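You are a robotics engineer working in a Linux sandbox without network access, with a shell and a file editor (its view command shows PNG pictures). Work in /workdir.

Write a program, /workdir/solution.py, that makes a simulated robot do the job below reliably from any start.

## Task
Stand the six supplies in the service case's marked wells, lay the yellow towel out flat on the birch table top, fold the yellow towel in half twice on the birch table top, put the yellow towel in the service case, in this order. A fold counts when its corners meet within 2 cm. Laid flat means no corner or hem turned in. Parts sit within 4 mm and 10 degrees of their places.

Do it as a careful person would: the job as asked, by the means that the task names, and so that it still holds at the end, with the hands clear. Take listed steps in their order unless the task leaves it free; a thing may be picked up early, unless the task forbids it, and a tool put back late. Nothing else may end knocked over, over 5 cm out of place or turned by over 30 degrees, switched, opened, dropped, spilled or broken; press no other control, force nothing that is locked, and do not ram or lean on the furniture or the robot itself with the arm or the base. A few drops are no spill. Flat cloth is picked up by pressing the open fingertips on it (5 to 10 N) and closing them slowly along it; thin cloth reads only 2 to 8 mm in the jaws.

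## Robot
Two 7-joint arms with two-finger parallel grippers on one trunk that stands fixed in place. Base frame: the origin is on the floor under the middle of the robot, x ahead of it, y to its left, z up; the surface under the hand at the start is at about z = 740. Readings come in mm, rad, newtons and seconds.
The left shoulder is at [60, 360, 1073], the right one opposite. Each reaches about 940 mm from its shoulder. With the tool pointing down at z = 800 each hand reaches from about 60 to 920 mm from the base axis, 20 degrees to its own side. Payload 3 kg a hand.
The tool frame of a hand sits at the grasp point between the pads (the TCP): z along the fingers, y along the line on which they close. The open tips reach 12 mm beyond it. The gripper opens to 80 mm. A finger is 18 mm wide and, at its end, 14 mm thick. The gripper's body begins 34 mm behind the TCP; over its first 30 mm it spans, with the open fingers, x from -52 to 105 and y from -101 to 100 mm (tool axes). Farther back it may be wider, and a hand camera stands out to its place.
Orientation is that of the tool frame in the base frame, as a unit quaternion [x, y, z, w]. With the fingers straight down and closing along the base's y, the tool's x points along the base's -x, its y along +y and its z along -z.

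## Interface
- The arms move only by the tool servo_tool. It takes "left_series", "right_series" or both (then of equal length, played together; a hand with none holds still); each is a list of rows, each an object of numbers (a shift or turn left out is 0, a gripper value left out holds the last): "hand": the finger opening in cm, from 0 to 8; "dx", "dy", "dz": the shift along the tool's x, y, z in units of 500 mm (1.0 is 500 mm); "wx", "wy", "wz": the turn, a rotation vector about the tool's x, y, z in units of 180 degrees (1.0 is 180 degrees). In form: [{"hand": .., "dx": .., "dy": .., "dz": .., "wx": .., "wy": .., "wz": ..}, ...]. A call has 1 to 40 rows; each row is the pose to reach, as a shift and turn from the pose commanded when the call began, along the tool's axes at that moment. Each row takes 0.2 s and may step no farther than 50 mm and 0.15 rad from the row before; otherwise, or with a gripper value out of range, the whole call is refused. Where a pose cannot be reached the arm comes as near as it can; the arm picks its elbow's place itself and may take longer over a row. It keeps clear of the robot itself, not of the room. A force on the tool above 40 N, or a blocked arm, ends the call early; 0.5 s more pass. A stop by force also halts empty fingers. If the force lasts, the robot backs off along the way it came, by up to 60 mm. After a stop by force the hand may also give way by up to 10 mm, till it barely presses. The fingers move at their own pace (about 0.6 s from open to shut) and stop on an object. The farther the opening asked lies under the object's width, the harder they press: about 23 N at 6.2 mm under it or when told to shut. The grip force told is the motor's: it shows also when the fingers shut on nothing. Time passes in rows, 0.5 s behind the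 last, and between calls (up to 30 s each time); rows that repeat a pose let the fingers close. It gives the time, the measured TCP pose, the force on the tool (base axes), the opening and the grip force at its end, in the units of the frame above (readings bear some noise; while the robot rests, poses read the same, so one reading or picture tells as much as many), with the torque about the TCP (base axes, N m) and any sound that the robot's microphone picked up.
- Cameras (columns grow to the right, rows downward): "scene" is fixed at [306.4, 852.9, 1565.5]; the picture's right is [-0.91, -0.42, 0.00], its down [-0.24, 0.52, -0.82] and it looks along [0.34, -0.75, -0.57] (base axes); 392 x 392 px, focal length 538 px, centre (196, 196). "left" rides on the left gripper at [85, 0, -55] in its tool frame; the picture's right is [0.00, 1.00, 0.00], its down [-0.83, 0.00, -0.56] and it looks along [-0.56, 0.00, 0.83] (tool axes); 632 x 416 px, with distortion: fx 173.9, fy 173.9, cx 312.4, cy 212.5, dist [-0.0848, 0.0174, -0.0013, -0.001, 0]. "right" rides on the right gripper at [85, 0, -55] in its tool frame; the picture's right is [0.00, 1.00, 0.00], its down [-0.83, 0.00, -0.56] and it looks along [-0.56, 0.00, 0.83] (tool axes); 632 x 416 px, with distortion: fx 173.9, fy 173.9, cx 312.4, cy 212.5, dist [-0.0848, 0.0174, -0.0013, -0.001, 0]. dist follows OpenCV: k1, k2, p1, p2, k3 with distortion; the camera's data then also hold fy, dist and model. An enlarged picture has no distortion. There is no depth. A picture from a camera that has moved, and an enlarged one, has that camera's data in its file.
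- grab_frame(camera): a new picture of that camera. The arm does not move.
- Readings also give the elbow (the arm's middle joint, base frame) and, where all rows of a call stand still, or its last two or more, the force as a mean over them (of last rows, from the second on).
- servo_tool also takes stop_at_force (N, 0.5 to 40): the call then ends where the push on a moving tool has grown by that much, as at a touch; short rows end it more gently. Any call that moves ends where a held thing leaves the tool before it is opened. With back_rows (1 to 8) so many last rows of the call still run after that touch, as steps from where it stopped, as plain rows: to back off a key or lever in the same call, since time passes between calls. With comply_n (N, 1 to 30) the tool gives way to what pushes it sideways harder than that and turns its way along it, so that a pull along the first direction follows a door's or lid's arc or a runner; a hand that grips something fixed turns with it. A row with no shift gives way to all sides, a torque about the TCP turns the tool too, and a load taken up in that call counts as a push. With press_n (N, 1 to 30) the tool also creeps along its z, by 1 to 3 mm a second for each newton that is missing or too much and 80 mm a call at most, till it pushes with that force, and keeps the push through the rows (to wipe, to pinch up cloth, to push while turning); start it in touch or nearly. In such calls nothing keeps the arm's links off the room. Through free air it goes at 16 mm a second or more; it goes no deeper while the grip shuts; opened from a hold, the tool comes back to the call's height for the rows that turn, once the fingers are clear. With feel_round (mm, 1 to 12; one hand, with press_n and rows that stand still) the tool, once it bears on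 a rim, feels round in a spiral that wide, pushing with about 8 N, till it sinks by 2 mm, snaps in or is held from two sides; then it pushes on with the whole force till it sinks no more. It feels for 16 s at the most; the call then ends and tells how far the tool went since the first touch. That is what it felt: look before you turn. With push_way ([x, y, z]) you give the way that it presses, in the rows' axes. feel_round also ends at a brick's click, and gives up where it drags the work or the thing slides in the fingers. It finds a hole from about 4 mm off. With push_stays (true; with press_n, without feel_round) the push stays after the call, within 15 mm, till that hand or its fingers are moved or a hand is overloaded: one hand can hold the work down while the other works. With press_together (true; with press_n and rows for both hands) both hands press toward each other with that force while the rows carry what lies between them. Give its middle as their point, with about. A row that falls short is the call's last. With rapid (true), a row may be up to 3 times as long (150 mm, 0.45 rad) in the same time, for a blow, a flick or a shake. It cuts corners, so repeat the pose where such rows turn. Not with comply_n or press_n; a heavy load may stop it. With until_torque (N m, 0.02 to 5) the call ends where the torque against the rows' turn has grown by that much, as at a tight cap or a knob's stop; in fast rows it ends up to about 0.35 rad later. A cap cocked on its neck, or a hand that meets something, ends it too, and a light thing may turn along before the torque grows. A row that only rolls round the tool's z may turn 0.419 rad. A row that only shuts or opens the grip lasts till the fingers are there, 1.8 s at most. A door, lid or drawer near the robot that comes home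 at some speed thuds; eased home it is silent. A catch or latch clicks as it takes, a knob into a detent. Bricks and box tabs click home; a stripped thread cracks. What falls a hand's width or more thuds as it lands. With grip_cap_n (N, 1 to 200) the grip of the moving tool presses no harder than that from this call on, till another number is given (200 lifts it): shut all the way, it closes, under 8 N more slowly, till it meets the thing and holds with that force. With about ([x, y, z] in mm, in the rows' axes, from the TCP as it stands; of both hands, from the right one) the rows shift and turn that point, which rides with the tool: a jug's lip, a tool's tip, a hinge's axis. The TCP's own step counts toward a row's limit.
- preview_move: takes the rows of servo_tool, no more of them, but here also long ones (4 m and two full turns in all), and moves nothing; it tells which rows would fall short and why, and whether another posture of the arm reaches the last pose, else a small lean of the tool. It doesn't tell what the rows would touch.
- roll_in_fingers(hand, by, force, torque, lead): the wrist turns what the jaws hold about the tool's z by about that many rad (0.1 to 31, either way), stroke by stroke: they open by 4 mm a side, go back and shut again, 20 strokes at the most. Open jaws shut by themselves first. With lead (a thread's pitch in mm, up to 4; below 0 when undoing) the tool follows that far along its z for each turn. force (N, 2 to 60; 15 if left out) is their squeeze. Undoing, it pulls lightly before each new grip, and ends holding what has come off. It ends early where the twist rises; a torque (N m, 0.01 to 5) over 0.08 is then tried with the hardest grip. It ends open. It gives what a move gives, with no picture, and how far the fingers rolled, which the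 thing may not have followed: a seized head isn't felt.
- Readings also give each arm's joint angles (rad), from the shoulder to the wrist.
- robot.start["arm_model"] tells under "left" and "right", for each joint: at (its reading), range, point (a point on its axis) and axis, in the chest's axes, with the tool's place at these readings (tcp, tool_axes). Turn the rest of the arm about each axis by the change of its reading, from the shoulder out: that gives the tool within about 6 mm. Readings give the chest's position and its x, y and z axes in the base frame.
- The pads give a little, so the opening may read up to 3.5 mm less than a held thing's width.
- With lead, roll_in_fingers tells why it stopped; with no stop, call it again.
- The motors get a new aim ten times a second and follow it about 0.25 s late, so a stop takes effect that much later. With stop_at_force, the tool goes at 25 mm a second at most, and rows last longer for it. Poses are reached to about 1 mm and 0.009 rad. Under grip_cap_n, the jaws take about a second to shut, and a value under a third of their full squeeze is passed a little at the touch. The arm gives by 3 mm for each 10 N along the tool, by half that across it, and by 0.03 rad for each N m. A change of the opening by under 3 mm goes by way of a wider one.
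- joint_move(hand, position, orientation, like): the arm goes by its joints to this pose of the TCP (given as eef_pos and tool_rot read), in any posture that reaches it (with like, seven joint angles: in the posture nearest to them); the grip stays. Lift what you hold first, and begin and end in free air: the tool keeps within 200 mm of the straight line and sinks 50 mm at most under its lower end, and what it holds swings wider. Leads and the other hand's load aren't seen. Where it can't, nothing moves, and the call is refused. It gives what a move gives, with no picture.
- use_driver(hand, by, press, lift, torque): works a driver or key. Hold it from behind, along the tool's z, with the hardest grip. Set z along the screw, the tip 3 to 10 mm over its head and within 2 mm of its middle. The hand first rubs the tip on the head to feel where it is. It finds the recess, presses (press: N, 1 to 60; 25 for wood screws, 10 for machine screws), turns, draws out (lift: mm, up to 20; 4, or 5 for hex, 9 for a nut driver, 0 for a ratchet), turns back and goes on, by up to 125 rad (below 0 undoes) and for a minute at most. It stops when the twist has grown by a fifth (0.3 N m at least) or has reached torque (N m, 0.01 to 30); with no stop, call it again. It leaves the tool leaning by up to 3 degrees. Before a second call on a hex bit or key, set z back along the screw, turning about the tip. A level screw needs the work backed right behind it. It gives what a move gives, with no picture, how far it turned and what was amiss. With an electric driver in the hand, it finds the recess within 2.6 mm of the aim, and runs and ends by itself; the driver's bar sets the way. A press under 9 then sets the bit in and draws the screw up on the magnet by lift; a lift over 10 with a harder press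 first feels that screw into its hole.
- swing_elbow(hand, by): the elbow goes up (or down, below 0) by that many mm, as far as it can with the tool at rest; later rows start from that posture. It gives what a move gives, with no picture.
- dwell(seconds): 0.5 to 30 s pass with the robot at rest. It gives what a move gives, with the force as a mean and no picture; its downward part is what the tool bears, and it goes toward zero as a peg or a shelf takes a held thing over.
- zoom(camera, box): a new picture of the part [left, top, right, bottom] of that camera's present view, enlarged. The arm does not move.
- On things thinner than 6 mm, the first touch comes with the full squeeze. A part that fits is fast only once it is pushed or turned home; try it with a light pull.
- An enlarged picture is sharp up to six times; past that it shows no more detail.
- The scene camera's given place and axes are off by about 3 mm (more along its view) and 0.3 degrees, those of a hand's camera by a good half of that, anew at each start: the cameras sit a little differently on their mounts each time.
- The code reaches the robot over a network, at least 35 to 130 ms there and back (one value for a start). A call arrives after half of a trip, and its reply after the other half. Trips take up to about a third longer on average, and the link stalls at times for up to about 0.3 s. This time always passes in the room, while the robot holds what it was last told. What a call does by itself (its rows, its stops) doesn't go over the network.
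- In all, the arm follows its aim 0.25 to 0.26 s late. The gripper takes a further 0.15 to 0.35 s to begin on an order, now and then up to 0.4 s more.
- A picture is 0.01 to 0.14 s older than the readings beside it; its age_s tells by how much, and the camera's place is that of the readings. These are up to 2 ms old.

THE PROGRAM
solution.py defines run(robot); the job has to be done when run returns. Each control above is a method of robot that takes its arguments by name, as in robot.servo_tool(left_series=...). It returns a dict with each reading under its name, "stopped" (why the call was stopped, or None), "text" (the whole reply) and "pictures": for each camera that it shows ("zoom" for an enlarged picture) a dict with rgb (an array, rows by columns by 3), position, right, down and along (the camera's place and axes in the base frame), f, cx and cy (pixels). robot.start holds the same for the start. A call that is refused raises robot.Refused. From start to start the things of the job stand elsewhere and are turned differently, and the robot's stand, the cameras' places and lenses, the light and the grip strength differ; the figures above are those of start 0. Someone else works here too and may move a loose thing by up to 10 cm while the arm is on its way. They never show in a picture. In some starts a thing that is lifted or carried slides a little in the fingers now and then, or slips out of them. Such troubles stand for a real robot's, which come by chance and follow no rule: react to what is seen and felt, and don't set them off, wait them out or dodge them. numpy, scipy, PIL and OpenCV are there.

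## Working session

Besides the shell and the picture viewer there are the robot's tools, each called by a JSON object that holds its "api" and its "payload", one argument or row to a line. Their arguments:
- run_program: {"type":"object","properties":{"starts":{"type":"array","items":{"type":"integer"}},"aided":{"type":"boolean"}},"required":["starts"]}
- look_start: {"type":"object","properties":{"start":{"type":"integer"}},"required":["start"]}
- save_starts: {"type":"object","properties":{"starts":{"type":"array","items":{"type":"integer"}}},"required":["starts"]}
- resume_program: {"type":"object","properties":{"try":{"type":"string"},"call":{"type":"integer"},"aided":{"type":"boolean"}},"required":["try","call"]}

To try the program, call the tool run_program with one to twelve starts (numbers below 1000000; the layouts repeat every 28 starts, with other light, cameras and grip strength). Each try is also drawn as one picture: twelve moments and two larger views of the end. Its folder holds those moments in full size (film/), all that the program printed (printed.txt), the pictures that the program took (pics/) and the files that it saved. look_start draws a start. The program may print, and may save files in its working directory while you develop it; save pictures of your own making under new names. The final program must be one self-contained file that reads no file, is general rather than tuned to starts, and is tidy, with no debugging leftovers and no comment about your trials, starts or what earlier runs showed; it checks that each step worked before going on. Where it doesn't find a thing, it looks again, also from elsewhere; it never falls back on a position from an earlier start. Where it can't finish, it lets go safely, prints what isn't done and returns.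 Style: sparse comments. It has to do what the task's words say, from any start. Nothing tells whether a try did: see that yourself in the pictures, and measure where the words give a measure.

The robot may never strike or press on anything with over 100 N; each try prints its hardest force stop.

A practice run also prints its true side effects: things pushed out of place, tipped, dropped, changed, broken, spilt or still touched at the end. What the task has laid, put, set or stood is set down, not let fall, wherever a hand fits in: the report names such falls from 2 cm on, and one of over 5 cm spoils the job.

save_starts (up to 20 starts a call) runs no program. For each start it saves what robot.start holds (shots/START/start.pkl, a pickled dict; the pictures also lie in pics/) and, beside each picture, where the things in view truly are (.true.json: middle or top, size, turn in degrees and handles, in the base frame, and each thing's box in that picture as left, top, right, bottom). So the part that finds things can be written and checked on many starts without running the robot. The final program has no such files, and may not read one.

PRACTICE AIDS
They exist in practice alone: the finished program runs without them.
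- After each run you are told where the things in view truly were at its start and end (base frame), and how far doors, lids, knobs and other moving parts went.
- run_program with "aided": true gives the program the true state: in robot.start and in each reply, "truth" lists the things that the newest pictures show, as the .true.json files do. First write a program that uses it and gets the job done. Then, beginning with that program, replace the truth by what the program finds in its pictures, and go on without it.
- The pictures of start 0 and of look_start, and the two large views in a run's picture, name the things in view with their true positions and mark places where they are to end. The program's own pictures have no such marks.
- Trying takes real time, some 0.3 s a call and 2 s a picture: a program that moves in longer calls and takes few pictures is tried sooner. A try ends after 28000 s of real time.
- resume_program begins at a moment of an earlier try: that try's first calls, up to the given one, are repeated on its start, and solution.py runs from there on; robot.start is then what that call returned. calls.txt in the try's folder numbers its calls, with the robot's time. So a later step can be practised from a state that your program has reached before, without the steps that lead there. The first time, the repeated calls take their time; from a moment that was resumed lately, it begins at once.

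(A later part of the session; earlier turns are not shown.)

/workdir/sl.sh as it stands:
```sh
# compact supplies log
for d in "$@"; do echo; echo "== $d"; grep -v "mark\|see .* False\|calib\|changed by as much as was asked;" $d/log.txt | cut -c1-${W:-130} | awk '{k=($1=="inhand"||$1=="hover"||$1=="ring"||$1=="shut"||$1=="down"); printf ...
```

{"api": "run_program", "payload": {
  "starts": [0,1,3,5,7,10],
  "aided": true
}}

```text
start 0: the program ran to its end; ended at 359 s after 199 calls; force stops 0; side effects: none; picture: runs/041_start0/film.png
truly, at the start (base frame, mm): air duster can middle [828.0, 158.0, 789.0], turned -57.0 degrees; screen cleaner bottle middle [848.0, -76.0, 781.0], turned 119.0 degrees; foam swab tube middle [849.0, 237.0, 782.0], turned -38.0 degrees; thermal paste jar middle [776.0, -109.0, 763.0], turned -56.0 degrees; fan oil bottle middle [833.0, -10.0, 773.0], turned 117.0 degrees; solder coil tube middle [869.0, 47.0, 776.0], turned 113.0 degrees; yellow towel middle [671.0, -217.0, 762.0], its own corners [[778.0, -180.0, 751.0], [730.0, -235.0, 741.0], [642.0, -309.0, 751.0], [615.0, -114.0, 741.0]], 19% lying open; birch table top top [711.0, 15.0, 740.0], turned 90.0 degrees; service case top [671.0, 47.0, 747.0], turned 90.0 degrees; tube amplifier chassis middle [691.0, 565.0, 799.0], turned -90.0 degrees; preamp tube middle [699.0, 777.0, 782.0], turned -10.0 degrees; blue t-shirt middle [556.0, -604.0, 781.0], its own corners (two of the hem, then the upper outer ends) [[420.0, -560.0, 742.0], [556.0, -586.0, 741.0], [470.0, -680.0, 743.0], [486.0, -525.0, 741.0]], the middle of its top edge [695.0, -612.0, 749.0], 13% lying open
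truly, at the end (base frame, mm): air duster can middle [731.0, 209.0, 796.0], turned -56.0 degrees; screen cleaner bottle middle [670.0, 209.0, 788.0], turned 139.0 degrees; foam swab tube middle [732.0, 166.0, 789.0], turned 76.0 degrees; thermal paste jar middle [610.0, 167.0, 770.0], turned -35.0 degrees; fan oil bottle middle [610.0, 210.0, 780.0], turned 167.0 degrees; solder coil tube middle [668.0, 166.0, 783.0], turned -145.0 degrees; yellow towel middle [671.0, -217.0, 762.0], its own corners [[778.0, -180.0, 751.0], [730.0, -235.0, 741.0], [642.0, -309.0, 751.0], [615.0, -114.0, 741.0]], 19% lying open; birch table top top [711.0, 15.0, 740.0], turned 90.0 degrees; service case top [668.0, 47.0, 747.0], turned 90.0 degrees; service case middle [668.0, 90.0, 756.0], turned -90.0 degrees; amplifier knob middle [621.0, 305.0, 749.0], turned -65.0 degrees; amplifier knob middle [677.0, 305.0, 749.0], turned -110.0 degrees; fuse cap middle [733.0, 305.0, 753.0], turned -90.0 degrees; tube shield middle [789.0, 305.0, 771.0], turned -90.0 degrees; amplifier knob middle [621.0, 365.0, 749.0], turned -130.0 degrees; blue t-shirt middle [556.0, -604.0, 781.0], its own corners (two of the hem, then the upper outer ends) [[420.0, -560.0, 742.0], [556.0, -586.0, 741.0], [470.0, -680.0, 743.0], [486.0, -525.0, 741.0]], the middle of its top edge [695.0, -612.0, 749.0], 13% lying open

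start 1: the program ran to its end; ended at 479 s after 270 calls; force stops 0; side effects: none; picture: runs/041_start1/film.png
truly, at the start (base frame, mm): air duster can middle [819.0, 12.0, 789.0], turned -53.0 degrees; screen cleaner bottle middle [790.0, -180.0, 781.0], turned 74.0 degrees; foam swab tube middle [765.0, 86.0, 782.0], turned -42.0 degrees; thermal paste jar middle [769.0, -75.0, 763.0], turned 136.0 degrees; fan oil bottle middle [810.0, -236.0, 773.0], turned -70.0 degrees; solder coil tube middle [829.0, -76.0, 776.0], turned -100.0 degrees; yellow towel middle [598.0, -334.0, 763.0], its own corners [[678.0, -277.0, 741.0], [652.0, -369.0, 741.0], [542.0, -382.0, 756.0], [547.0, -207.0, 741.0]], 22% lying open; birch table top top [661.0, -135.0, 740.0], turned 90.0 degrees; service case top [621.0, -103.0, 747.0], turned 90.0 degrees; service case middle [621.0, -60.0, 756.0], turned -90.0 degrees; amplifier knob middle [571.0, 155.0, 749.0], turned -65.0 degrees; amplifier knob middle [627.0, 155.0, 749.0], turned -110.0 degrees; fuse cap middle [683.0, 155.0, 753.0], turned -90.0 degrees; amplifier knob middle [571.0, 215.0, 749.0], turned -130.0 degrees; tube shield middle [739.0, 155.0, 771.0], turned -90.0 degrees; amplifier knob middle [627.0, 215.0, 749.0], turned -30.0 degrees
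truly, at the end (base frame, mm): air duster can middle [685.0, 59.0, 796.0], turned -83.0 degrees; screen cleaner bottle middle [622.0, 59.0, 788.0], turned 104.0 degrees; foam swab tube middle [684.0, 15.0, 789.0], turned -72.0 degrees; thermal paste jar middle [563.0, 17.0, 770.0], turned 170.0 degrees; fan oil bottle middle [564.0, 59.0, 780.0], turned -165.0 degrees; solder coil tube middle [624.0, 16.0, 783.0], turned -60.0 degrees; yellow towel middle [598.0, -334.0, 763.0], its own corners [[678.0, -277.0, 741.0], [652.0, -369.0, 741.0], [542.0, -382.0, 755.0], [547.0, -207.0, 741.0]], 22% lying open; birch table top top [661.0, -135.0, 740.0], turned 90.0 degrees; service case top [621.0, -103.0, 747.0], turned 90.0 degrees; service case middle [621.0, -60.0, 756.0], turned -90.0 degrees; amplifier knob middle [571.0, 155.0, 749.0], turned -65.0 degrees; amplifier knob middle [627.0, 155.0, 749.0], turned -110.0 degrees; fuse cap middle [683.0, 155.0, 753.0], turned -90.0 degrees; tube shield middle [739.0, 155.0, 771.0], turned -90.0 degrees; amplifier knob middle [571.0, 215.0, 749.0], turned -130.0 degrees; amplifier knob middle [627.0, 215.0, 749.0], turned -30.0 degrees

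start 3: the program crashed; ended at 218 s after 159 calls; force stops 0; side effects: none; picture: runs/041_start3/film.png
truly, at the start (base frame, mm): air duster can middle [809.0, 240.0, 789.0], turned -155.0 degrees; screen cleaner bottle middle [820.0, 2.0, 781.0], turned 170.0 degrees; foam swab tube middle [793.0, 318.0, 782.0], turned -17.0 degrees; thermal paste jar middle [778.0, 113.0, 763.0], turned -98.0 degrees; fan oil bottle middle [739.0, -26.0, 773.0], turned 1.0 degrees; solder coil tube middle [786.0, 182.0, 776.0], turned 40.0 degrees; yellow towel middle [585.0, -127.0, 759.0], its own corners [[707.0, -152.0, 744.0], [634.0, -182.0, 741.0], [528.0, -202.0, 742.0], [582.0, 13.0, 741.0]], 31% lying open; birch table top top [661.0, 115.0, 740.0], turned 90.0 degrees; service case top [621.0, 147.0, 747.0], turned 90.0 degrees; service case middle [621.0, 190.0, 756.0], turned -90.0 degrees; amplifier knob middle [571.0, 405.0, 749.0], turned -65.0 degrees; amplifier knob middle [627.0, 405.0, 749.0], turned -110.0 degrees; blue t-shirt middle [506.0, -504.0, 781.0], its own corners (two of the hem, then the upper outer ends) [[370.0, -460.0, 742.0], [506.0, -486.0, 741.0], [420.0, -580.0, 743.0], [436.0, -425.0, 741.0]], the middle of its top edge [645.0, -512.0, 749.0], 13% lying open; amplifier knob middle [571.0, 465.0, 749.0], turned -130.0 degrees; fuse cap middle [683.0, 405.0, 753.0], turned -90.0 degrees; amplifier knob middle [627.0, 465.0, 749.0], turned -30.0 degrees
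truly, at the end (base frame, mm): air duster can middle [685.0, 309.0, 796.0], turned -144.0 degrees; screen cleaner bottle middle [622.0, 311.0, 788.0], turned 160.0 degrees; foam swab tube middle [684.0, 267.0, 789.0], turned -57.0 degrees; thermal paste jar middle [672.0, 226.0, 760.0], turned 103.0 degrees; fan oil bottle middle [563.0, 310.0, 780.0], turned 21.0 degrees; solder coil tube middle [623.0, 266.0, 783.0], turned -11.0 degrees; yellow towel middle [585.0, -127.0, 759.0], its own corners [[707.0, -152.0, 744.0], [634.0, -182.0, 741.0], [528.0, -202.0, 742.0], [582.0, 13.0, 741.0]], 31% lying open; birch table top top [661.0, 115.0, 740.0], turned 90.0 degrees; service case top [621.0, 147.0, 747.0], turned 90.0 degrees; service case middle [621.0, 190.0, 756.0], turned -90.0 degrees; amplifier knob middle [571.0, 405.0, 749.0], turned -65.0 degrees; amplifier knob middle [627.0, 405.0, 749.0], turned -110.0 degrees; blue t-shirt middle [506.0, -504.0, 781.0], its own corners (two of the hem, then the upper outer ends) [[370.0, -460.0, 742.0], [506.0, -486.0, 741.0], [420.0, -580.0, 743.0], [436.0, -425.0, 741.0]], the middle of its top edge [645.0, -512.0, 749.0], 13% lying open; fuse cap middle [683.0, 405.0, 753.0], turned -90.0 degrees; tube shield middle [739.0, 405.0, 771.0], turned -90.0 degrees; amplifier knob middle [571.0, 465.0, 749.0], turned -130.0 degrees
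Traceback (most recent call last):
  File "solution.py", line 845, in run
    Supplies(g, e).stow()
    ~~~~~~~~~~~~~~~~~~~^^
  File "solution.py", line 788, in stow
    raise Failed("not in their wells: " + ", ".join(s.name for s in self.loose()))
<run_path>.Failed: not in their wells: thermal paste

start 5: the program ran to its end; ended at 237 s after 152 calls; force stops 0; side effects: none; picture: runs/041_start5/film.png
truly, at the start (base frame, mm): air duster can middle [768.0, 193.0, 789.0], turned -88.0 degrees; screen cleaner bottle middle [823.0, -56.0, 781.0], turned 99.0 degrees; foam swab tube middle [828.0, 239.0, 782.0], turned -68.0 degrees; thermal paste jar middle [830.0, 113.0, 763.0], turned -44.0 degrees; fan oil bottle middle [823.0, 173.0, 773.0], turned 134.0 degrees; solder coil tube middle [769.0, -114.0, 776.0], turned -102.0 degrees; yellow towel middle [572.0, -147.0, 760.0], its own corners [[691.0, -151.0, 744.0], [638.0, -194.0, 741.0], [530.0, -226.0, 741.0], [559.0, -28.0, 741.0]], 30% lying open; birch table top top [661.0, 65.0, 740.0], turned 90.0 degrees; service case top [621.0, 97.0, 747.0], turned 90.0 degrees; amplifier knob middle [571.0, 355.0, 749.0], turned -65.0 degrees; amplifier knob middle [627.0, 355.0, 749.0], turned -110.0 degrees; amplifier knob middle [571.0, 415.0, 749.0], turned -130.0 degrees; fuse cap middle [683.0, 355.0, 753.0], turned -90.0 degrees; amplifier knob middle [627.0, 415.0, 749.0], turned -30.0 degrees; tube shield middle [739.0, 355.0, 771.0], turned -90.0 degrees; service case middle [621.0, 140.0, 756.0], turned -90.0 degrees
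truly, at the end (base frame, mm): air duster can middle [684.0, 259.0, 796.0], turned -87.0 degrees; screen cleaner bottle middle [622.0, 260.0, 788.0], turned 149.0 degrees; foam swab tube middle [686.0, 215.0, 789.0], turned -98.0 degrees; thermal paste jar middle [564.0, 217.0, 770.0], turned 16.0 degrees; fan oil bottle middle [563.0, 261.0, 780.0], turned 124.0 degrees; solder coil tube middle [622.0, 215.0, 783.0], turned -72.0 degrees; yellow towel middle [572.0, -147.0, 760.0], its own corners [[691.0, -151.0, 744.0], [638.0, -194.0, 741.0], [530.0, -226.0, 741.0], [559.0, -28.0, 741.0]], 30% lying open; birch table top top [661.0, 65.0, 740.0], turned 90.0 degrees; service case top [621.0, 97.0, 747.0], turned 90.0 degrees; service case middle [621.0, 140.0, 756.0], turned -90.0 degrees; amplifier knob middle [571.0, 355.0, 749.0], turned -65.0 degrees; amplifier knob middle [627.0, 355.0, 749.0], turned -110.0 degrees; blue t-shirt middle [506.0, -554.0, 781.0], its own corners (two of the hem, then the upper outer ends) [[370.0, -510.0, 742.0], [506.0, -536.0, 741.0], [420.0, -630.0, 743.0], [436.0, -475.0, 741.0]], the middle of its top edge [645.0, -562.0, 749.0], 13% lying open; fuse cap middle [683.0, 355.0, 753.0], turned -90.0 degrees; tube shield middle [739.0, 355.0, 771.0], turned -90.0 degrees; amplifier knob middle [571.0, 415.0, 749.0], turned -130.0 degrees

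start 7: the program ran to its end; ended at 315 s after 195 calls; force stops 0; side effects: none; picture: runs/041_start7/film.png
truly, at the start (base frame, mm): air duster can middle [803.0, -113.0, 789.0], turned 110.0 degrees; screen cleaner bottle middle [807.0, -342.0, 781.0], turned -40.0 degrees; foam swab tube middle [786.0, -8.0, 782.0], turned -29.0 degrees; thermal paste jar middle [822.0, 79.0, 763.0], turned 66.0 degrees; fan oil bottle middle [796.0, -200.0, 773.0], turned 174.0 degrees; solder coil tube middle [821.0, 32.0, 776.0], turned 80.0 degrees; yellow towel middle [601.0, -370.0, 764.0], its own corners [[705.0, -386.0, 749.0], [642.0, -420.0, 741.0], [539.0, -433.0, 741.0], [595.0, -234.0, 751.0]], 21% lying open; birch table top top [661.0, -135.0, 740.0], turned 90.0 degrees; service case top [621.0, -103.0, 747.0], turned 90.0 degrees; tube shield middle [739.0, 155.0, 771.0], turned -90.0 degrees; service case middle [621.0, -60.0, 756.0], turned -90.0 degrees; fuse cap middle [683.0, 155.0, 753.0], turned -90.0 degrees; tube shield middle [795.0, 155.0, 771.0], turned -90.0 degrees; amplifier knob middle [627.0, 155.0, 749.0], turned -110.0 degrees; amplifier knob middle [571.0, 155.0, 749.0], turned -65.0 degrees; tube shield middle [795.0, 215.0, 771.0], turned -90.0 degrees
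truly, at the end (base frame, mm): air duster can middle [685.0, 58.0, 796.0], turned 120.0 degrees; screen cleaner bottle middle [624.0, 60.0, 788.0], turned 0.0 degrees; foam swab tube middle [684.0, 16.0, 789.0], turned 12.0 degrees; thermal paste jar middle [563.0, 17.0, 770.0], turned -174.0 degrees; fan oil bottle middle [563.0, 59.0, 780.0], turned -156.0 degrees; solder coil tube middle [623.0, 16.0, 783.0], turned -170.0 degrees; yellow towel middle [601.0, -370.0, 764.0], its own corners [[705.0, -386.0, 749.0], [642.0, -420.0, 741.0], [539.0, -433.0, 741.0], [595.0, -234.0, 751.0]], 21% lying open; birch table top top [661.0, -135.0, 740.0], turned 90.0 degrees; service case top [621.0, -103.0, 747.0], turned 90.0 degrees; service case middle [621.0, -60.0, 756.0], turned -90.0 degrees; amplifier knob middle [571.0, 155.0, 749.0], turned -65.0 degrees; amplifier knob middle [627.0, 155.0, 749.0], turned -110.0 degrees; fuse cap middle [683.0, 155.0, 753.0], turned -90.0 degrees; tube shield middle [739.0, 155.0, 771.0], turned -90.0 degrees; amplifier knob middle [571.0, 215.0, 749.0], turned -130.0 degrees; amplifier knob middle [627.0, 215.0, 749.0], turned -30.0 degrees

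start 10: the program ran to its end; ended at 271 s after 175 calls; force stops 0; side effects: none; picture: runs/041_start10/film.png
truly, at the start (base frame, mm): air duster can middle [810.0, 206.0, 789.0], turned -104.0 degrees; screen cleaner bottle middle [814.0, 270.0, 781.0], turned -107.0 degrees; foam swab tube middle [824.0, 341.0, 782.0], turned -33.0 degrees; thermal paste jar middle [803.0, 20.0, 763.0], turned -160.0 degrees; fan oil bottle middle [767.0, 271.0, 773.0], turned 89.0 degrees; solder coil tube middle [827.0, 154.0, 776.0], turned -62.0 degrees; yellow towel middle [619.0, -157.0, 762.0], its own corners [[701.0, -109.0, 749.0], [683.0, -166.0, 741.0], [624.0, -242.0, 748.0], [524.0, -62.0, 741.0]], 19% lying open; birch table top top [661.0, 115.0, 740.0], turned 90.0 degrees; service case top [621.0, 147.0, 747.0], turned 90.0 degrees; amplifier knob middle [571.0, 405.0, 749.0], turned -65.0 degrees; amplifier knob middle [571.0, 465.0, 749.0], turned -130.0 degrees; amplifier knob middle [627.0, 405.0, 749.0], turned -110.0 degrees; amplifier knob middle [627.0, 465.0, 749.0], turned -30.0 degrees; fuse cap middle [683.0, 405.0, 753.0], turned -90.0 degrees; service case middle [621.0, 190.0, 756.0], turned -90.0 degrees; amplifier knob middle [683.0, 465.0, 749.0], turned -80.0 degrees
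truly, at the end (base frame, mm): air duster can middle [684.0, 309.0, 796.0], turned -94.0 degrees; screen cleaner bottle middle [623.0, 311.0, 788.0], turned -101.0 degrees; foam swab tube middle [684.0, 265.0, 789.0], turned -73.0 degrees; thermal paste jar middle [563.0, 267.0, 770.0], turned -95.0 degrees; fan oil bottle middle [564.0, 311.0, 780.0], turned 90.0 degrees; solder coil tube middle [623.0, 267.0, 783.0], turned 30.0 degrees; yellow towel middle [619.0, -157.0, 762.0], its own corners [[701.0, -109.0, 749.0], [683.0, -166.0, 741.0], [624.0, -242.0, 748.0], [524.0, -62.0, 741.0]], 19% lying open; birch table top top [661.0, 115.0, 740.0], turned 90.0 degrees; service case top [621.0, 147.0, 747.0], turned 90.0 degrees; service case middle [621.0, 190.0, 756.0], turned -90.0 degrees; amplifier knob middle [571.0, 405.0, 749.0], turned -65.0 degrees; amplifier knob middle [627.0, 405.0, 749.0], turned -110.0 degrees; blue t-shirt middle [506.0, -504.0, 781.0], its own corners (two of the hem, then the upper outer ends) [[370.0, -460.0, 742.0], [506.0, -486.0, 741.0], [420.0, -580.0, 743.0], [436.0, -425.0, 741.0]], the middle of its top edge [645.0, -512.0, 749.0], 13% lying open; fuse cap middle [683.0, 405.0, 753.0], turned -90.0 degrees; tube shield middle [739.0, 405.0, 771.0], turned -90.0 degrees; amplifier knob middle [571.0, 465.0, 749.0], turned -130.0 degrees
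```

```bash
cd /workdir; bash sl.sh runs/041* | grep -v "see.*standing 0.[6-9]"
```

```text
== runs/041_start0

case (array([670.9,  90.6]), np.float64(0.03)) 5
  see thermal paste find_standing 0.49 ([1.9, -1.2], np.float64(740.0), array([0., 0., 1.]))
  see thermal paste find_fallen 0.61 ([6.7, -3.5], np.float64(744.0), array([-0.33,  0.14,  0.93]))
air duster left [ 0.  0. 90.] [-40.   8.  -0.] [-40.   8.  -0.] [735. 209. 747.] | hover 0.83 [0.8, -0.1] | |-1.5 -0.4 -41.8 t0 | ring 0.6 [0.4 0.2] [0.3 0.8] |-0.7 -0.2 -42.0 t0 |dn None0.0t=61.1p=[735.4,208.5,
screen cleaner right [ 0.  0. 78.] [40. 24. -0.] [60. 24. -0.] [673. 211. 747.] | hover 0.87 [-0.1, -1.2] | |-0.6 0.1 -36.6 t1 | ring 0.99 [-0.4 -2.2] [-0.1 -1.4] |-0.2 0.3 -36.3 t1 |dn None-0.9t=96.4p=[673.1,208.8,
swab tube left [ 0.  0. 73.] [-10.   8.   0.] [70.  8.  0.] [735. 165. 747.] | hover 0.91 [1.1, 0.6] | |-1.3 -0.4 -30.7 t1 | ring 0.99 [0.2 1.1] [ 0.1 -0.3] |-1.1 -0.4 -30.0 t1 |dn None19.8t=134.1p=[735.3,165.9, |dn {'press_n':5}19.7t=135.7p=[735.8,
   [84] the left tool went since the first touch: [-1.9, -0.4, -3.8] |dn {'press_n':7,'feel_round':4}15.9
case (array([671.9,  90.3]), np.float64(0.32)) 5
  see fan oil find_standing 0.31 ([-0.3, -0.3], np.float64(740.0), array([0., 0., 1.]))
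  see fan oil find_fallen 0.34 ([-24.8, 389.0], np.float64(775.0), array([-0.78, -0.57, -0.25]))
  see thermal paste find_standing 0.46 ([1.9, -1.1], np.float64(740.0), array([0., 0., 1.]))
  see thermal paste find_fallen 0.61 ([6.0, -3.2], np.float64(748.0), array([-0.34,  0.13,  0.93]))
swab tube left [ 0.  0. 73.] [-40.   8.  -0.] [70.  8.  0.] [735. 167. 747.] | hover 0.9 [1.4, 0.8] | |-0.3 -1.5 -29.4 t2 | ring 0.99 [-0.4 -0.9] [ 0.1 -0.2] |-0.6 -1.2 -30.0 t2 |dn None-0.7t=225.8p=[734.4,166.3,
thermal paste right [ 0.  0. 42.] [50. -0.  0.] [70. -0.  0.] [613. 167. 747.] | hover 0.75 [0.7, -0.6] | |-0.3 -0.4 -19.4 t0 | ring 0.73 [-0.2 -0.7] [-0.1 -1.6] |0.4 0.0 -19.7 t0 |dn None0.2t=259.7p=[613.2,166.2,
fan oil right [ 0.  0. 62.] [30. 24.  0.] [80. 24. -0.] [613. 209. 747.] | hover 0.83 [-0.3, -1.1] | |0.0 0.1 -30.1 t1 | ring 0.98 [0.4 0. ] [ 0.  -1.6] |0.3 0.7 -29.5 t1 |dn None0.5t=289.9p=[612.9,209.7,
solder tube left [ 0.  0. 60.] [160. -34.   0.] [-100.  -34.    0.] [673. 165. 747.] | hover 0.59 [0.1, 0.4] | |-1.1 0.3 -24.5 t1 | ring 0.84 [0.6 1.7] [0.9 0.4] |-0.4 0.0 -24.8 t1 |dn None20.2t=330.7p=[674.1,166.4, |dn {'press_n':5}14.4t=332.3p=[673.7,
   [195] the left tool went since the first touch: [-1.6, 3.0, -1.5] |dn {'press_n':7,'feel_round':4}-1.2
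case (array([670.7,  90. ]), np.float64(1.03)) 6
== runs/041_start1

case (array([619.9, -58.3]), np.float64(0.05)) 5
  see air duster find_standing 0.53 ([1.3, 1.5], np.float64(740.0), array([0., 0., 1.]))
  see air duster find_fallen 0.62 ([0.4, 1.2], np.float64(741.0), array([-0.03, -0.  ,  1.  ]))
  see air duster find_standing 0.46 ([0.3, 1.7], np.float64(740.0), array([0., 0., 1.]))
  see air duster find_fallen 0.6 ([0.5, 0.7], np.float64(740.0), array([-0.04,  0.01,  1.  ]))
  see air duster find_fallen 0.31 ([-384.6, -669.4], np.float64(779.0), array([-0.85, -0.47, -0.24]))
  see air duster find_standing 0.48 ([2.4, 1.6], np.float64(740.0), array([0., 0., 1.]))
  see air duster find_fallen 0.58 ([3.5, 2.9], np.float64(738.0), array([-0.05, -0.01,  1.  ]))
air duster left [ 0.  0. 90.] [-30.  24.   0.] [-60.  24.   0.] [684.  60. 747.] | hover 0.67 [0.1, 0.1] | |-0.3 -1.0 -41.9 t0 | ring 0.67 [ 1.3 -0.9] [0.1 0.9] |-0.4 -0.0 -41.4 t1 |dn None0.1t=147.3p=[686.1,58.8,
screen cleaner right [ 0.  0. 78.] [40. -0.  0.] [70. -0.  0.] [623.  61. 747.] | hover 0.83 [0.8, 1.3] | |-1.8 0.1 -37.6 t1 | ring 0.99 [ 0.6 -1.1] [ 0.7 -0.3] |-1.1 0.4 -37.9 t1 |dn None0.1t=183.3p=[623.0,60.7,
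swab tube left [ 0.  0. 73.] [-40.  -0.   0.] [-70.  -0.   0.] [686.  16. 747.] | hover 0.86 [-0.1, 0.1] | |-0.1 0.1 -29.8 t1 | ring 0.88 [-0.4  0.4] [0.3 0.2] |-0.1 -0.1 -30.3 t1 |dn None-0.3t=221.7p=[684.3,15.9,
thermal paste right [ 0.  0. 42.] [40. -0.  0.] [70. -0.  0.] [563.  18. 747.] | hover 0.72 [1.2, 0.8] | |-1.5 -0.6 -19.5 t0 | ring 0.99 [0.4 0.2] [0.7 0.3] |-1.0 -0.2 -20.5 t0 |dn None1.9t=261.2p=[563.4,18.0,
fan oil right [ 0.  0. 62.] [40. -0.  0.] [70. -0.  0.] [564.  61. 747.] | hover 0.83 [-0.0, 1.2] | |-0.7 0.4 -30.4 t1
   [164] heard: thud | stopped in row 12 (right hand): the held thing left the tool; the commanded pose is now the measured one
case (array([621.4, -59.6]), np.float64(0.42)) 5
case (array([620.4, -59.2]), np.float64(0.19)) 4
case (array([620.4, -59.4]), np.float64(0.19)) 4
  see fan oil find_fallen 0.88 ([0.5, 0.2], np.float64(753.0), array([-0.06,  1.  , -0.01]))
fan oil right [-4. 59.  3.] [94. -0.  0.] [138.  -0.   0.] [428. -39. 752.] | hover 0.82 [0.5, -0.8] | |-26.0 0.3 -5.4 t90
fan oil right [-27.  24.   5.] [138. -48.   0.] [138.  42.   0.] [401. -15. 740.] | hover 0.86 [0.7, 0.1] | |-4.2 -0.1 -5.2 t90
fan oil left [ 0.  0. 62.] [-80.  -0.   0.] [-60.  -0.   0.] [562.  61. 747.] | hover 0.8 [0.2, 0.8] | |1.1 0.0 -29.6 t1 | ring 0.99 [1.1 0.2] [0.1 0.6] |1.4 -0.8 -29.6 t1 |dn None0.1t=427.6p=[563.8,61.2,
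solder tube right [ 0.  0. 60.] [20. 16. -0.] [60. 16.  0.] [623.  17. 747.] | hover 0.87 [1.6, 1.0] | |-1.8 -0.2 -24.1 t0 | ring 0.98 [ 0.6 -0.7] [0.8 0.1] |-1.4 0.0 -23.8 t0 |dn None0.3t=464.7p=[624.1,17.0,
case (array([622.2, -59.7]), np.float64(0.59)) 6
== runs/041_start10

case (array([620.9, 190.7]), np.float64(-0.08)) 6
  see air duster find_standing 0.53 ([2.0, 0.9], np.float64(740.0), array([0., 0., 1.]))
  see air duster find_fallen 0.63 ([1.6, 1.3], np.float64(740.0), array([-0.03, -0.  ,  1.  ]))
air duster left [ 0.  0. 90.] [-40.  -0.   0.] [-30.  -0.   0.] [685. 309. 747.] | hover 0.78 [1.6, 1.0] | |-2.1 -0.1 -41.5 t1 | ring 0.73 [0.2 0. ] [0.2 0.6] |-1.4 -0.1 -41.0 t1 |dn None-0.4t=43.5p=[685.9,308.4,
screen cleaner left [ 0.  0. 78.] [-40.  -0.   0.] [-30.  -0.   0.] [623. 311. 747.] | hover 0.84 [1.2, 0.4] | |0.1 -0.3 -37.9 t0 | ring 0.99 [-0.2 -0.2] [0.  0.5] |0.2 0.3 -37.5 t0 |dn None0.3t=76.1p=[624.1,310.7,
swab tube left [ 0.  0. 73.] [-30.  -0.   0.] [-70.  -0.   0.] [685. 267. 747.] | hover 0.87 [0.0, 0.6] | |-0.5 -0.7 -30.2 t2 | ring 0.79 [ 0.2 -0.6] [ 0.2 -0.2] |0.7 -0.6 -30.5 t2 |dn None0.1t=106.4p=[684.9,266.0,
thermal paste right [ 0.  0. 42.] [40. 24. -0.] [90. 24.  0.] [563. 268. 747.] | hover 0.82 [0.9, 0.1] | |-1.2 -0.2 -17.4 t0
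   [90] stopped in row 1 (right hand): the held thing left the tool; the commanded pose is now the measured one
case (array([621.2, 191. ]), np.float64(0.04)) 5
case (array([620.8, 190.9]), np.float64(-0.05)) 5
case (array([620.3, 190.2]), np.float64(-0.3)) 5
  see thermal paste find_standing 0.59 ([1.0, -0.0], np.float64(740.0), array([0., 0., 1.]))
thermal paste right [ 0.  0. 42.] [30. 24.  0.] [90. 24.  0.] [563. 269. 747.] | hover 0.84 [0.3, -0.3] | |-0.1 0.4 -18.5 t0 | ring 0.93 [ 0.2 -2.4] [-0.1 -1.9] |0.4 -0.2 -18.8 t1 |dn None-0.5t=192.9p=[563.1,267.0,
fan oil left [ 0.  0. 62.] [-50.  -0.   0.] [-50.  -0.   0.] [563. 309. 747.] | hover 0.82 [0.2, -0.0] | |-0.1 -0.3 -29.8 t1 | ring 0.98 [0.2 2.3] [0.4 0.4] |-0.3 0.1 -29.9 t0 |dn None0.3t=233.4p=[564.1,311.3,
solder tube left [ 0.  0. 60.] [-30.   8.   0.] [60.  8.  0.] [623. 267. 747.] | hover 0.88 [0.6, 0.3] | |-0.4 -0.9 -24.9 t1 | ring 0.98 [-0.4  0.4] [-0.3  0.5] |-0.7 -0.3 -25.1 t0 |dn None1.1t=264.9p=[622.7,267.0,
case (array([622.5, 191.1]), np.float64(0.06)) 6
== runs/041_start3

case (array([621.9, 189.9]), np.float64(0.34)) 5
air duster left [ 0.  0. 90.] [-40.  -0.   0.] [-30.  -0.   0.] [685. 309. 747.] | hover 0.83 [1.1, -0.3] | |-1.0 -0.2 -41.0 t0 | ring 0.59 [-0.2  0. ] [0.  0.3] |-0.3 -1.0 -40.7 t1 |dn None-0.6t=42.5p=[685.1,309.3,
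screen cleaner left [ 0.  0. 78.] [-30.  24.   0.] [-40.  24.   0.] [623. 310. 747.] | hover 0.89 [0.5, 0.1] | |-0.5 0.4 -37.6 t0 | ring 0.98 [0.2 0.2] [0.2 0.1] |-0.8 -0.6 -37.5 t0 |dn None0.2t=73.7p=[622.8,310.7,
swab tube left [ 0.  0. 73.] [-30.  -0.   0.] [-70.  -0.   0.] [685. 267. 747.] | hover 0.88 [-0.1, -0.1] | |-0.6 0.4 -29.4 t0 | ring 0.75 [ 0.  -0.9] [ 0.5 -0.4] |-0.8 -0.0 -29.7 t0 |dn None-0.5t=100.6p=[684.8,265.7,
thermal paste left [ 0.  0. 42.] [-50.  -0.   0.] [-20.  -0.   0.] [563. 267. 747.] | hover 0.72 [1.1, -0.5] | |-0.7 0.1 -18.9 t0
   [89] stopped in row 10 (left hand): the held thing left the tool; the commanded pose is now the measured one
case (array([622.5, 190.5]), np.float64(0.5)) 5
case (array([622.2, 190.8]), np.float64(0.87)) 5
case (array([622.7, 190.2]), np.float64(0.34)) 5
  see thermal paste find_fallen 0.65 ([1.4, 0.5], np.float64(763.0), array([-0.97, -0.25, -0.07]))
  see solder tube find_standing 0.47 ([3.9, 1.3], np.float64(740.0), array([0., 0., 1.]))
  see solder tube find_fallen 0.54 ([2.1, 1.3], np.float64(741.0), array([-0.04, -0.  ,  1.  ]))
fan oil left [ 0.  0. 62.] [-60.   8.   0.] [-40.   8.  -0.] [564. 310. 747.] | hover 0.82 [1.0, 0.2] | |0.3 0.7 -29.2 t0 | ring 0.94 [-0.8  0.2] [0.2 0.1] |0.1 -0.0 -29.6 t0 |dn None18.8t=171.8p=[563.3,310.5, |dn {'press_n':5}9.6t=173.4p=[563.5,
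solder tube left [ 0.  0. 60.] [-60.  -8.   0.] [-110.   -8.    0.] [623. 267. 747.] | hover 0.86 [1.4, 0.2] | |-0.1 0.2 -23.8 t1 | ring 0.99 [ 0.2 -0.9] [ 0.7 -0.5] |-0.4 0.1 -26.1 t1 |dn None1.9t=208.0p=[624.0,265.8,
case (array([623. , 190.4]), np.float64(0.63)) 5
== runs/041_start5

case (array([620.4, 141.6]), np.float64(0.1)) 5
  see screen cleaner find_standing 0.55 ([0.6, 2.3], np.float64(740.0), array([0., 0., 1.]))
  see screen cleaner find_fallen 0.6 ([1.1, -0.0], np.float64(737.0), array([ 0., -0.,  1.]))
  see thermal paste find_standing 0.59 ([0.4, 0.7], np.float64(740.0), array([0., 0., 1.]))
air duster left [ 0.  0. 90.] [-40.  -0.   0.] [-40.  -0.   0.] [684. 260. 747.] | hover 0.76 [0.9, 0.9] | |0.9 -0.5 -41.4 t1 | ring 0.53 [ 0.2 -0.4] [-0.6  1.3] |-0.0 -0.4 -41.2 t1 |dn None-0.1t=61.2p=[684.7,260.1,
screen cleaner right [ 0.  0. 78.] [20. 24.  0.] [70. 24.  0.] [622. 262. 747.] | hover 0.87 [-0.5, -0.1] | |1.3 -0.5 -37.8 t0 | ring 0.95 [-0.4 -2.8] [-1.  -1.6] |0.4 -0.2 -37.7 t0 |dn None0.5t=98.0p=[622.2,259.3,
swab tube left [ 0.  0. 73.] [-40.  -0.   0.] [-70.  -0.   0.] [684. 215. 747.] | hover 0.88 [0.6, 1.4] | |0.2 0.1 -30.3 t1 | ring 0.8 [1.3 2.4] [0.3 0.9] |0.2 -0.2 -31.1 t1 |dn None0.4t=133.8p=[686.3,216.5,
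thermal paste left [ 0.  0. 42.] [-150.  -24.    0.] [-90. -24.   0.] [563. 219. 747.] | hover 0.59 [0.6, 0.2] | |1.0 0.3 -18.7 t0 | ring 0.72 [0.4 0. ] [0.7 0.7] |0.6 0.1 -18.7 t0 |dn None-0.3t=162.2p=[564.3,218.1,
fan oil left [ 0.  0. 62.] [-40.   8.  -0.] [-50.   8.  -0.] [564. 261. 747.] | hover 0.84 [0.4, 0.9] | |0.8 -0.2 -29.3 t0 | ring 0.98 [-0.4  0.6] [0.3 1.3] |-0.1 -0.2 -28.9 t1 |dn None-0.1t=190.7p=[563.1,261.3,
solder tube right [ 0.  0. 60.] [50. 16.  0.] [80. 16. -0.] [623. 218. 747.] | hover 0.91 [-0.1, 0.4] | |0.0 0.1 -23.7 t0 | ring 0.98 [-0.9 -3.4] [-0.6 -2. ] |0.5 0.2 -23.7 t1 |dn None-0.3t=223.7p=[622.0,214.6,
case (array([622.2, 140.8]), np.float64(0.66)) 6
== runs/041_start7

case (array([620.4, -60.3]), np.float64(-0.14)) 5
air duster right [ 0.  0. 90.] [50.  8.  0.] [60.  8.  0.] [685.  58. 747.] | hover 0.77 [0.6, 0.2] | |-0.6 0.5 -41.2 t0 | ring 0.99 [0.8 0.2] [ 0.5 -0.3] |-0.6 -0.2 -41.0 t0 |dn None-0.3t=55.5p=[686.0,57.4,
screen cleaner right [ 0.  0. 78.] [30. -0.  0.] [70. -0.  0.] [624.  60. 747.] | hover 0.83 [0.4, 0.8] | |-0.5 -0.5 -37.8 t0 | ring 0.99 [ 0.  -0.2] [ 0.5 -0.3] |0.2 -0.3 -37.5 t0 |dn None19.3t=82.7p=[624.1,60.9, |dn {'press_n':5}11.4t=84.2p=[623.6,
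swab tube right [ 0.  0. 73.] [30. 16.  0.] [80. 16. -0.] [685.  16. 747.] | hover 0.92 [0.8, 0.5] | |-0.7 -0.3 -28.9 t1 | ring 0.99 [0.2 0.2] [ 0.6 -0.3] |-1.3 0.1 -29.3 t1 |dn None18.4t=110.5p=[685.5,15.1, |dn {'press_n':5}18.3t=112.1p=[685.7,
   [82] the right tool went since the first touch: [-2.2, -1.5, -1.3] |dn {'press_n':7,'feel_round':4}17.3
case (array([621.1, -60. ]), np.float64(-0.26)) 5
swab tube right [ 0.  0. 73.] [30.  8.  0.] [70.  8.  0.] [685.  16. 747.] | hover 0.91 [0.5, 1.1] | |-0.9 -0.3 -30.5 t0 | ring 0.99 [0. 0.] [ 0.5 -0.3] |-1.0 0.4 -31.2 t1 |dn None19.2t=189.1p=[684.9,15.5, |dn {'press_n':5}9.5t=190.7p=[684.7,
thermal paste left [ 0.  0. 42.] [150. -16.   0.] [-90. -16.   0.] [563.  18. 747.] | hover 0.46 [-1.1, 0.7] | |-1.0 -0.2 -18.8 t0 | ring 0.99 [-0.9 -0.6] [-0.4 -0.4] |-0.5 0.1 -19.0 t0 |dn None0.2t=232.8p=[562.7,16.4,
fan oil right [ 0.  0. 62.] [40. -0.  0.] [70. -0.  0.] [563.  60. 747.] | hover 0.83 [1.1, 1.1] | |-0.2 -0.4 -29.8 t1 | ring 0.99 [0.6 0. ] [ 0.4 -0.4] |-0.6 -0.4 -29.2 t1 |dn None0.2t=268.5p=[562.8,60.2,
solder tube left [ 0.  0. 60.] [-40.  24.   0.] [70. 24.  0.] [623.  16. 747.] | hover 0.9 [0.6, -0.6] | |-0.6 -0.1 -24.0 t0 | ring 0.98 [-0.6  0.7] [-0.4  0.1] |-0.8 -0.4 -23.6 t1 |dn None0.1t=308.3p=[623.3,16.8,
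case (array([622.6, -60.5]), np.float64(0.24)) 6
```

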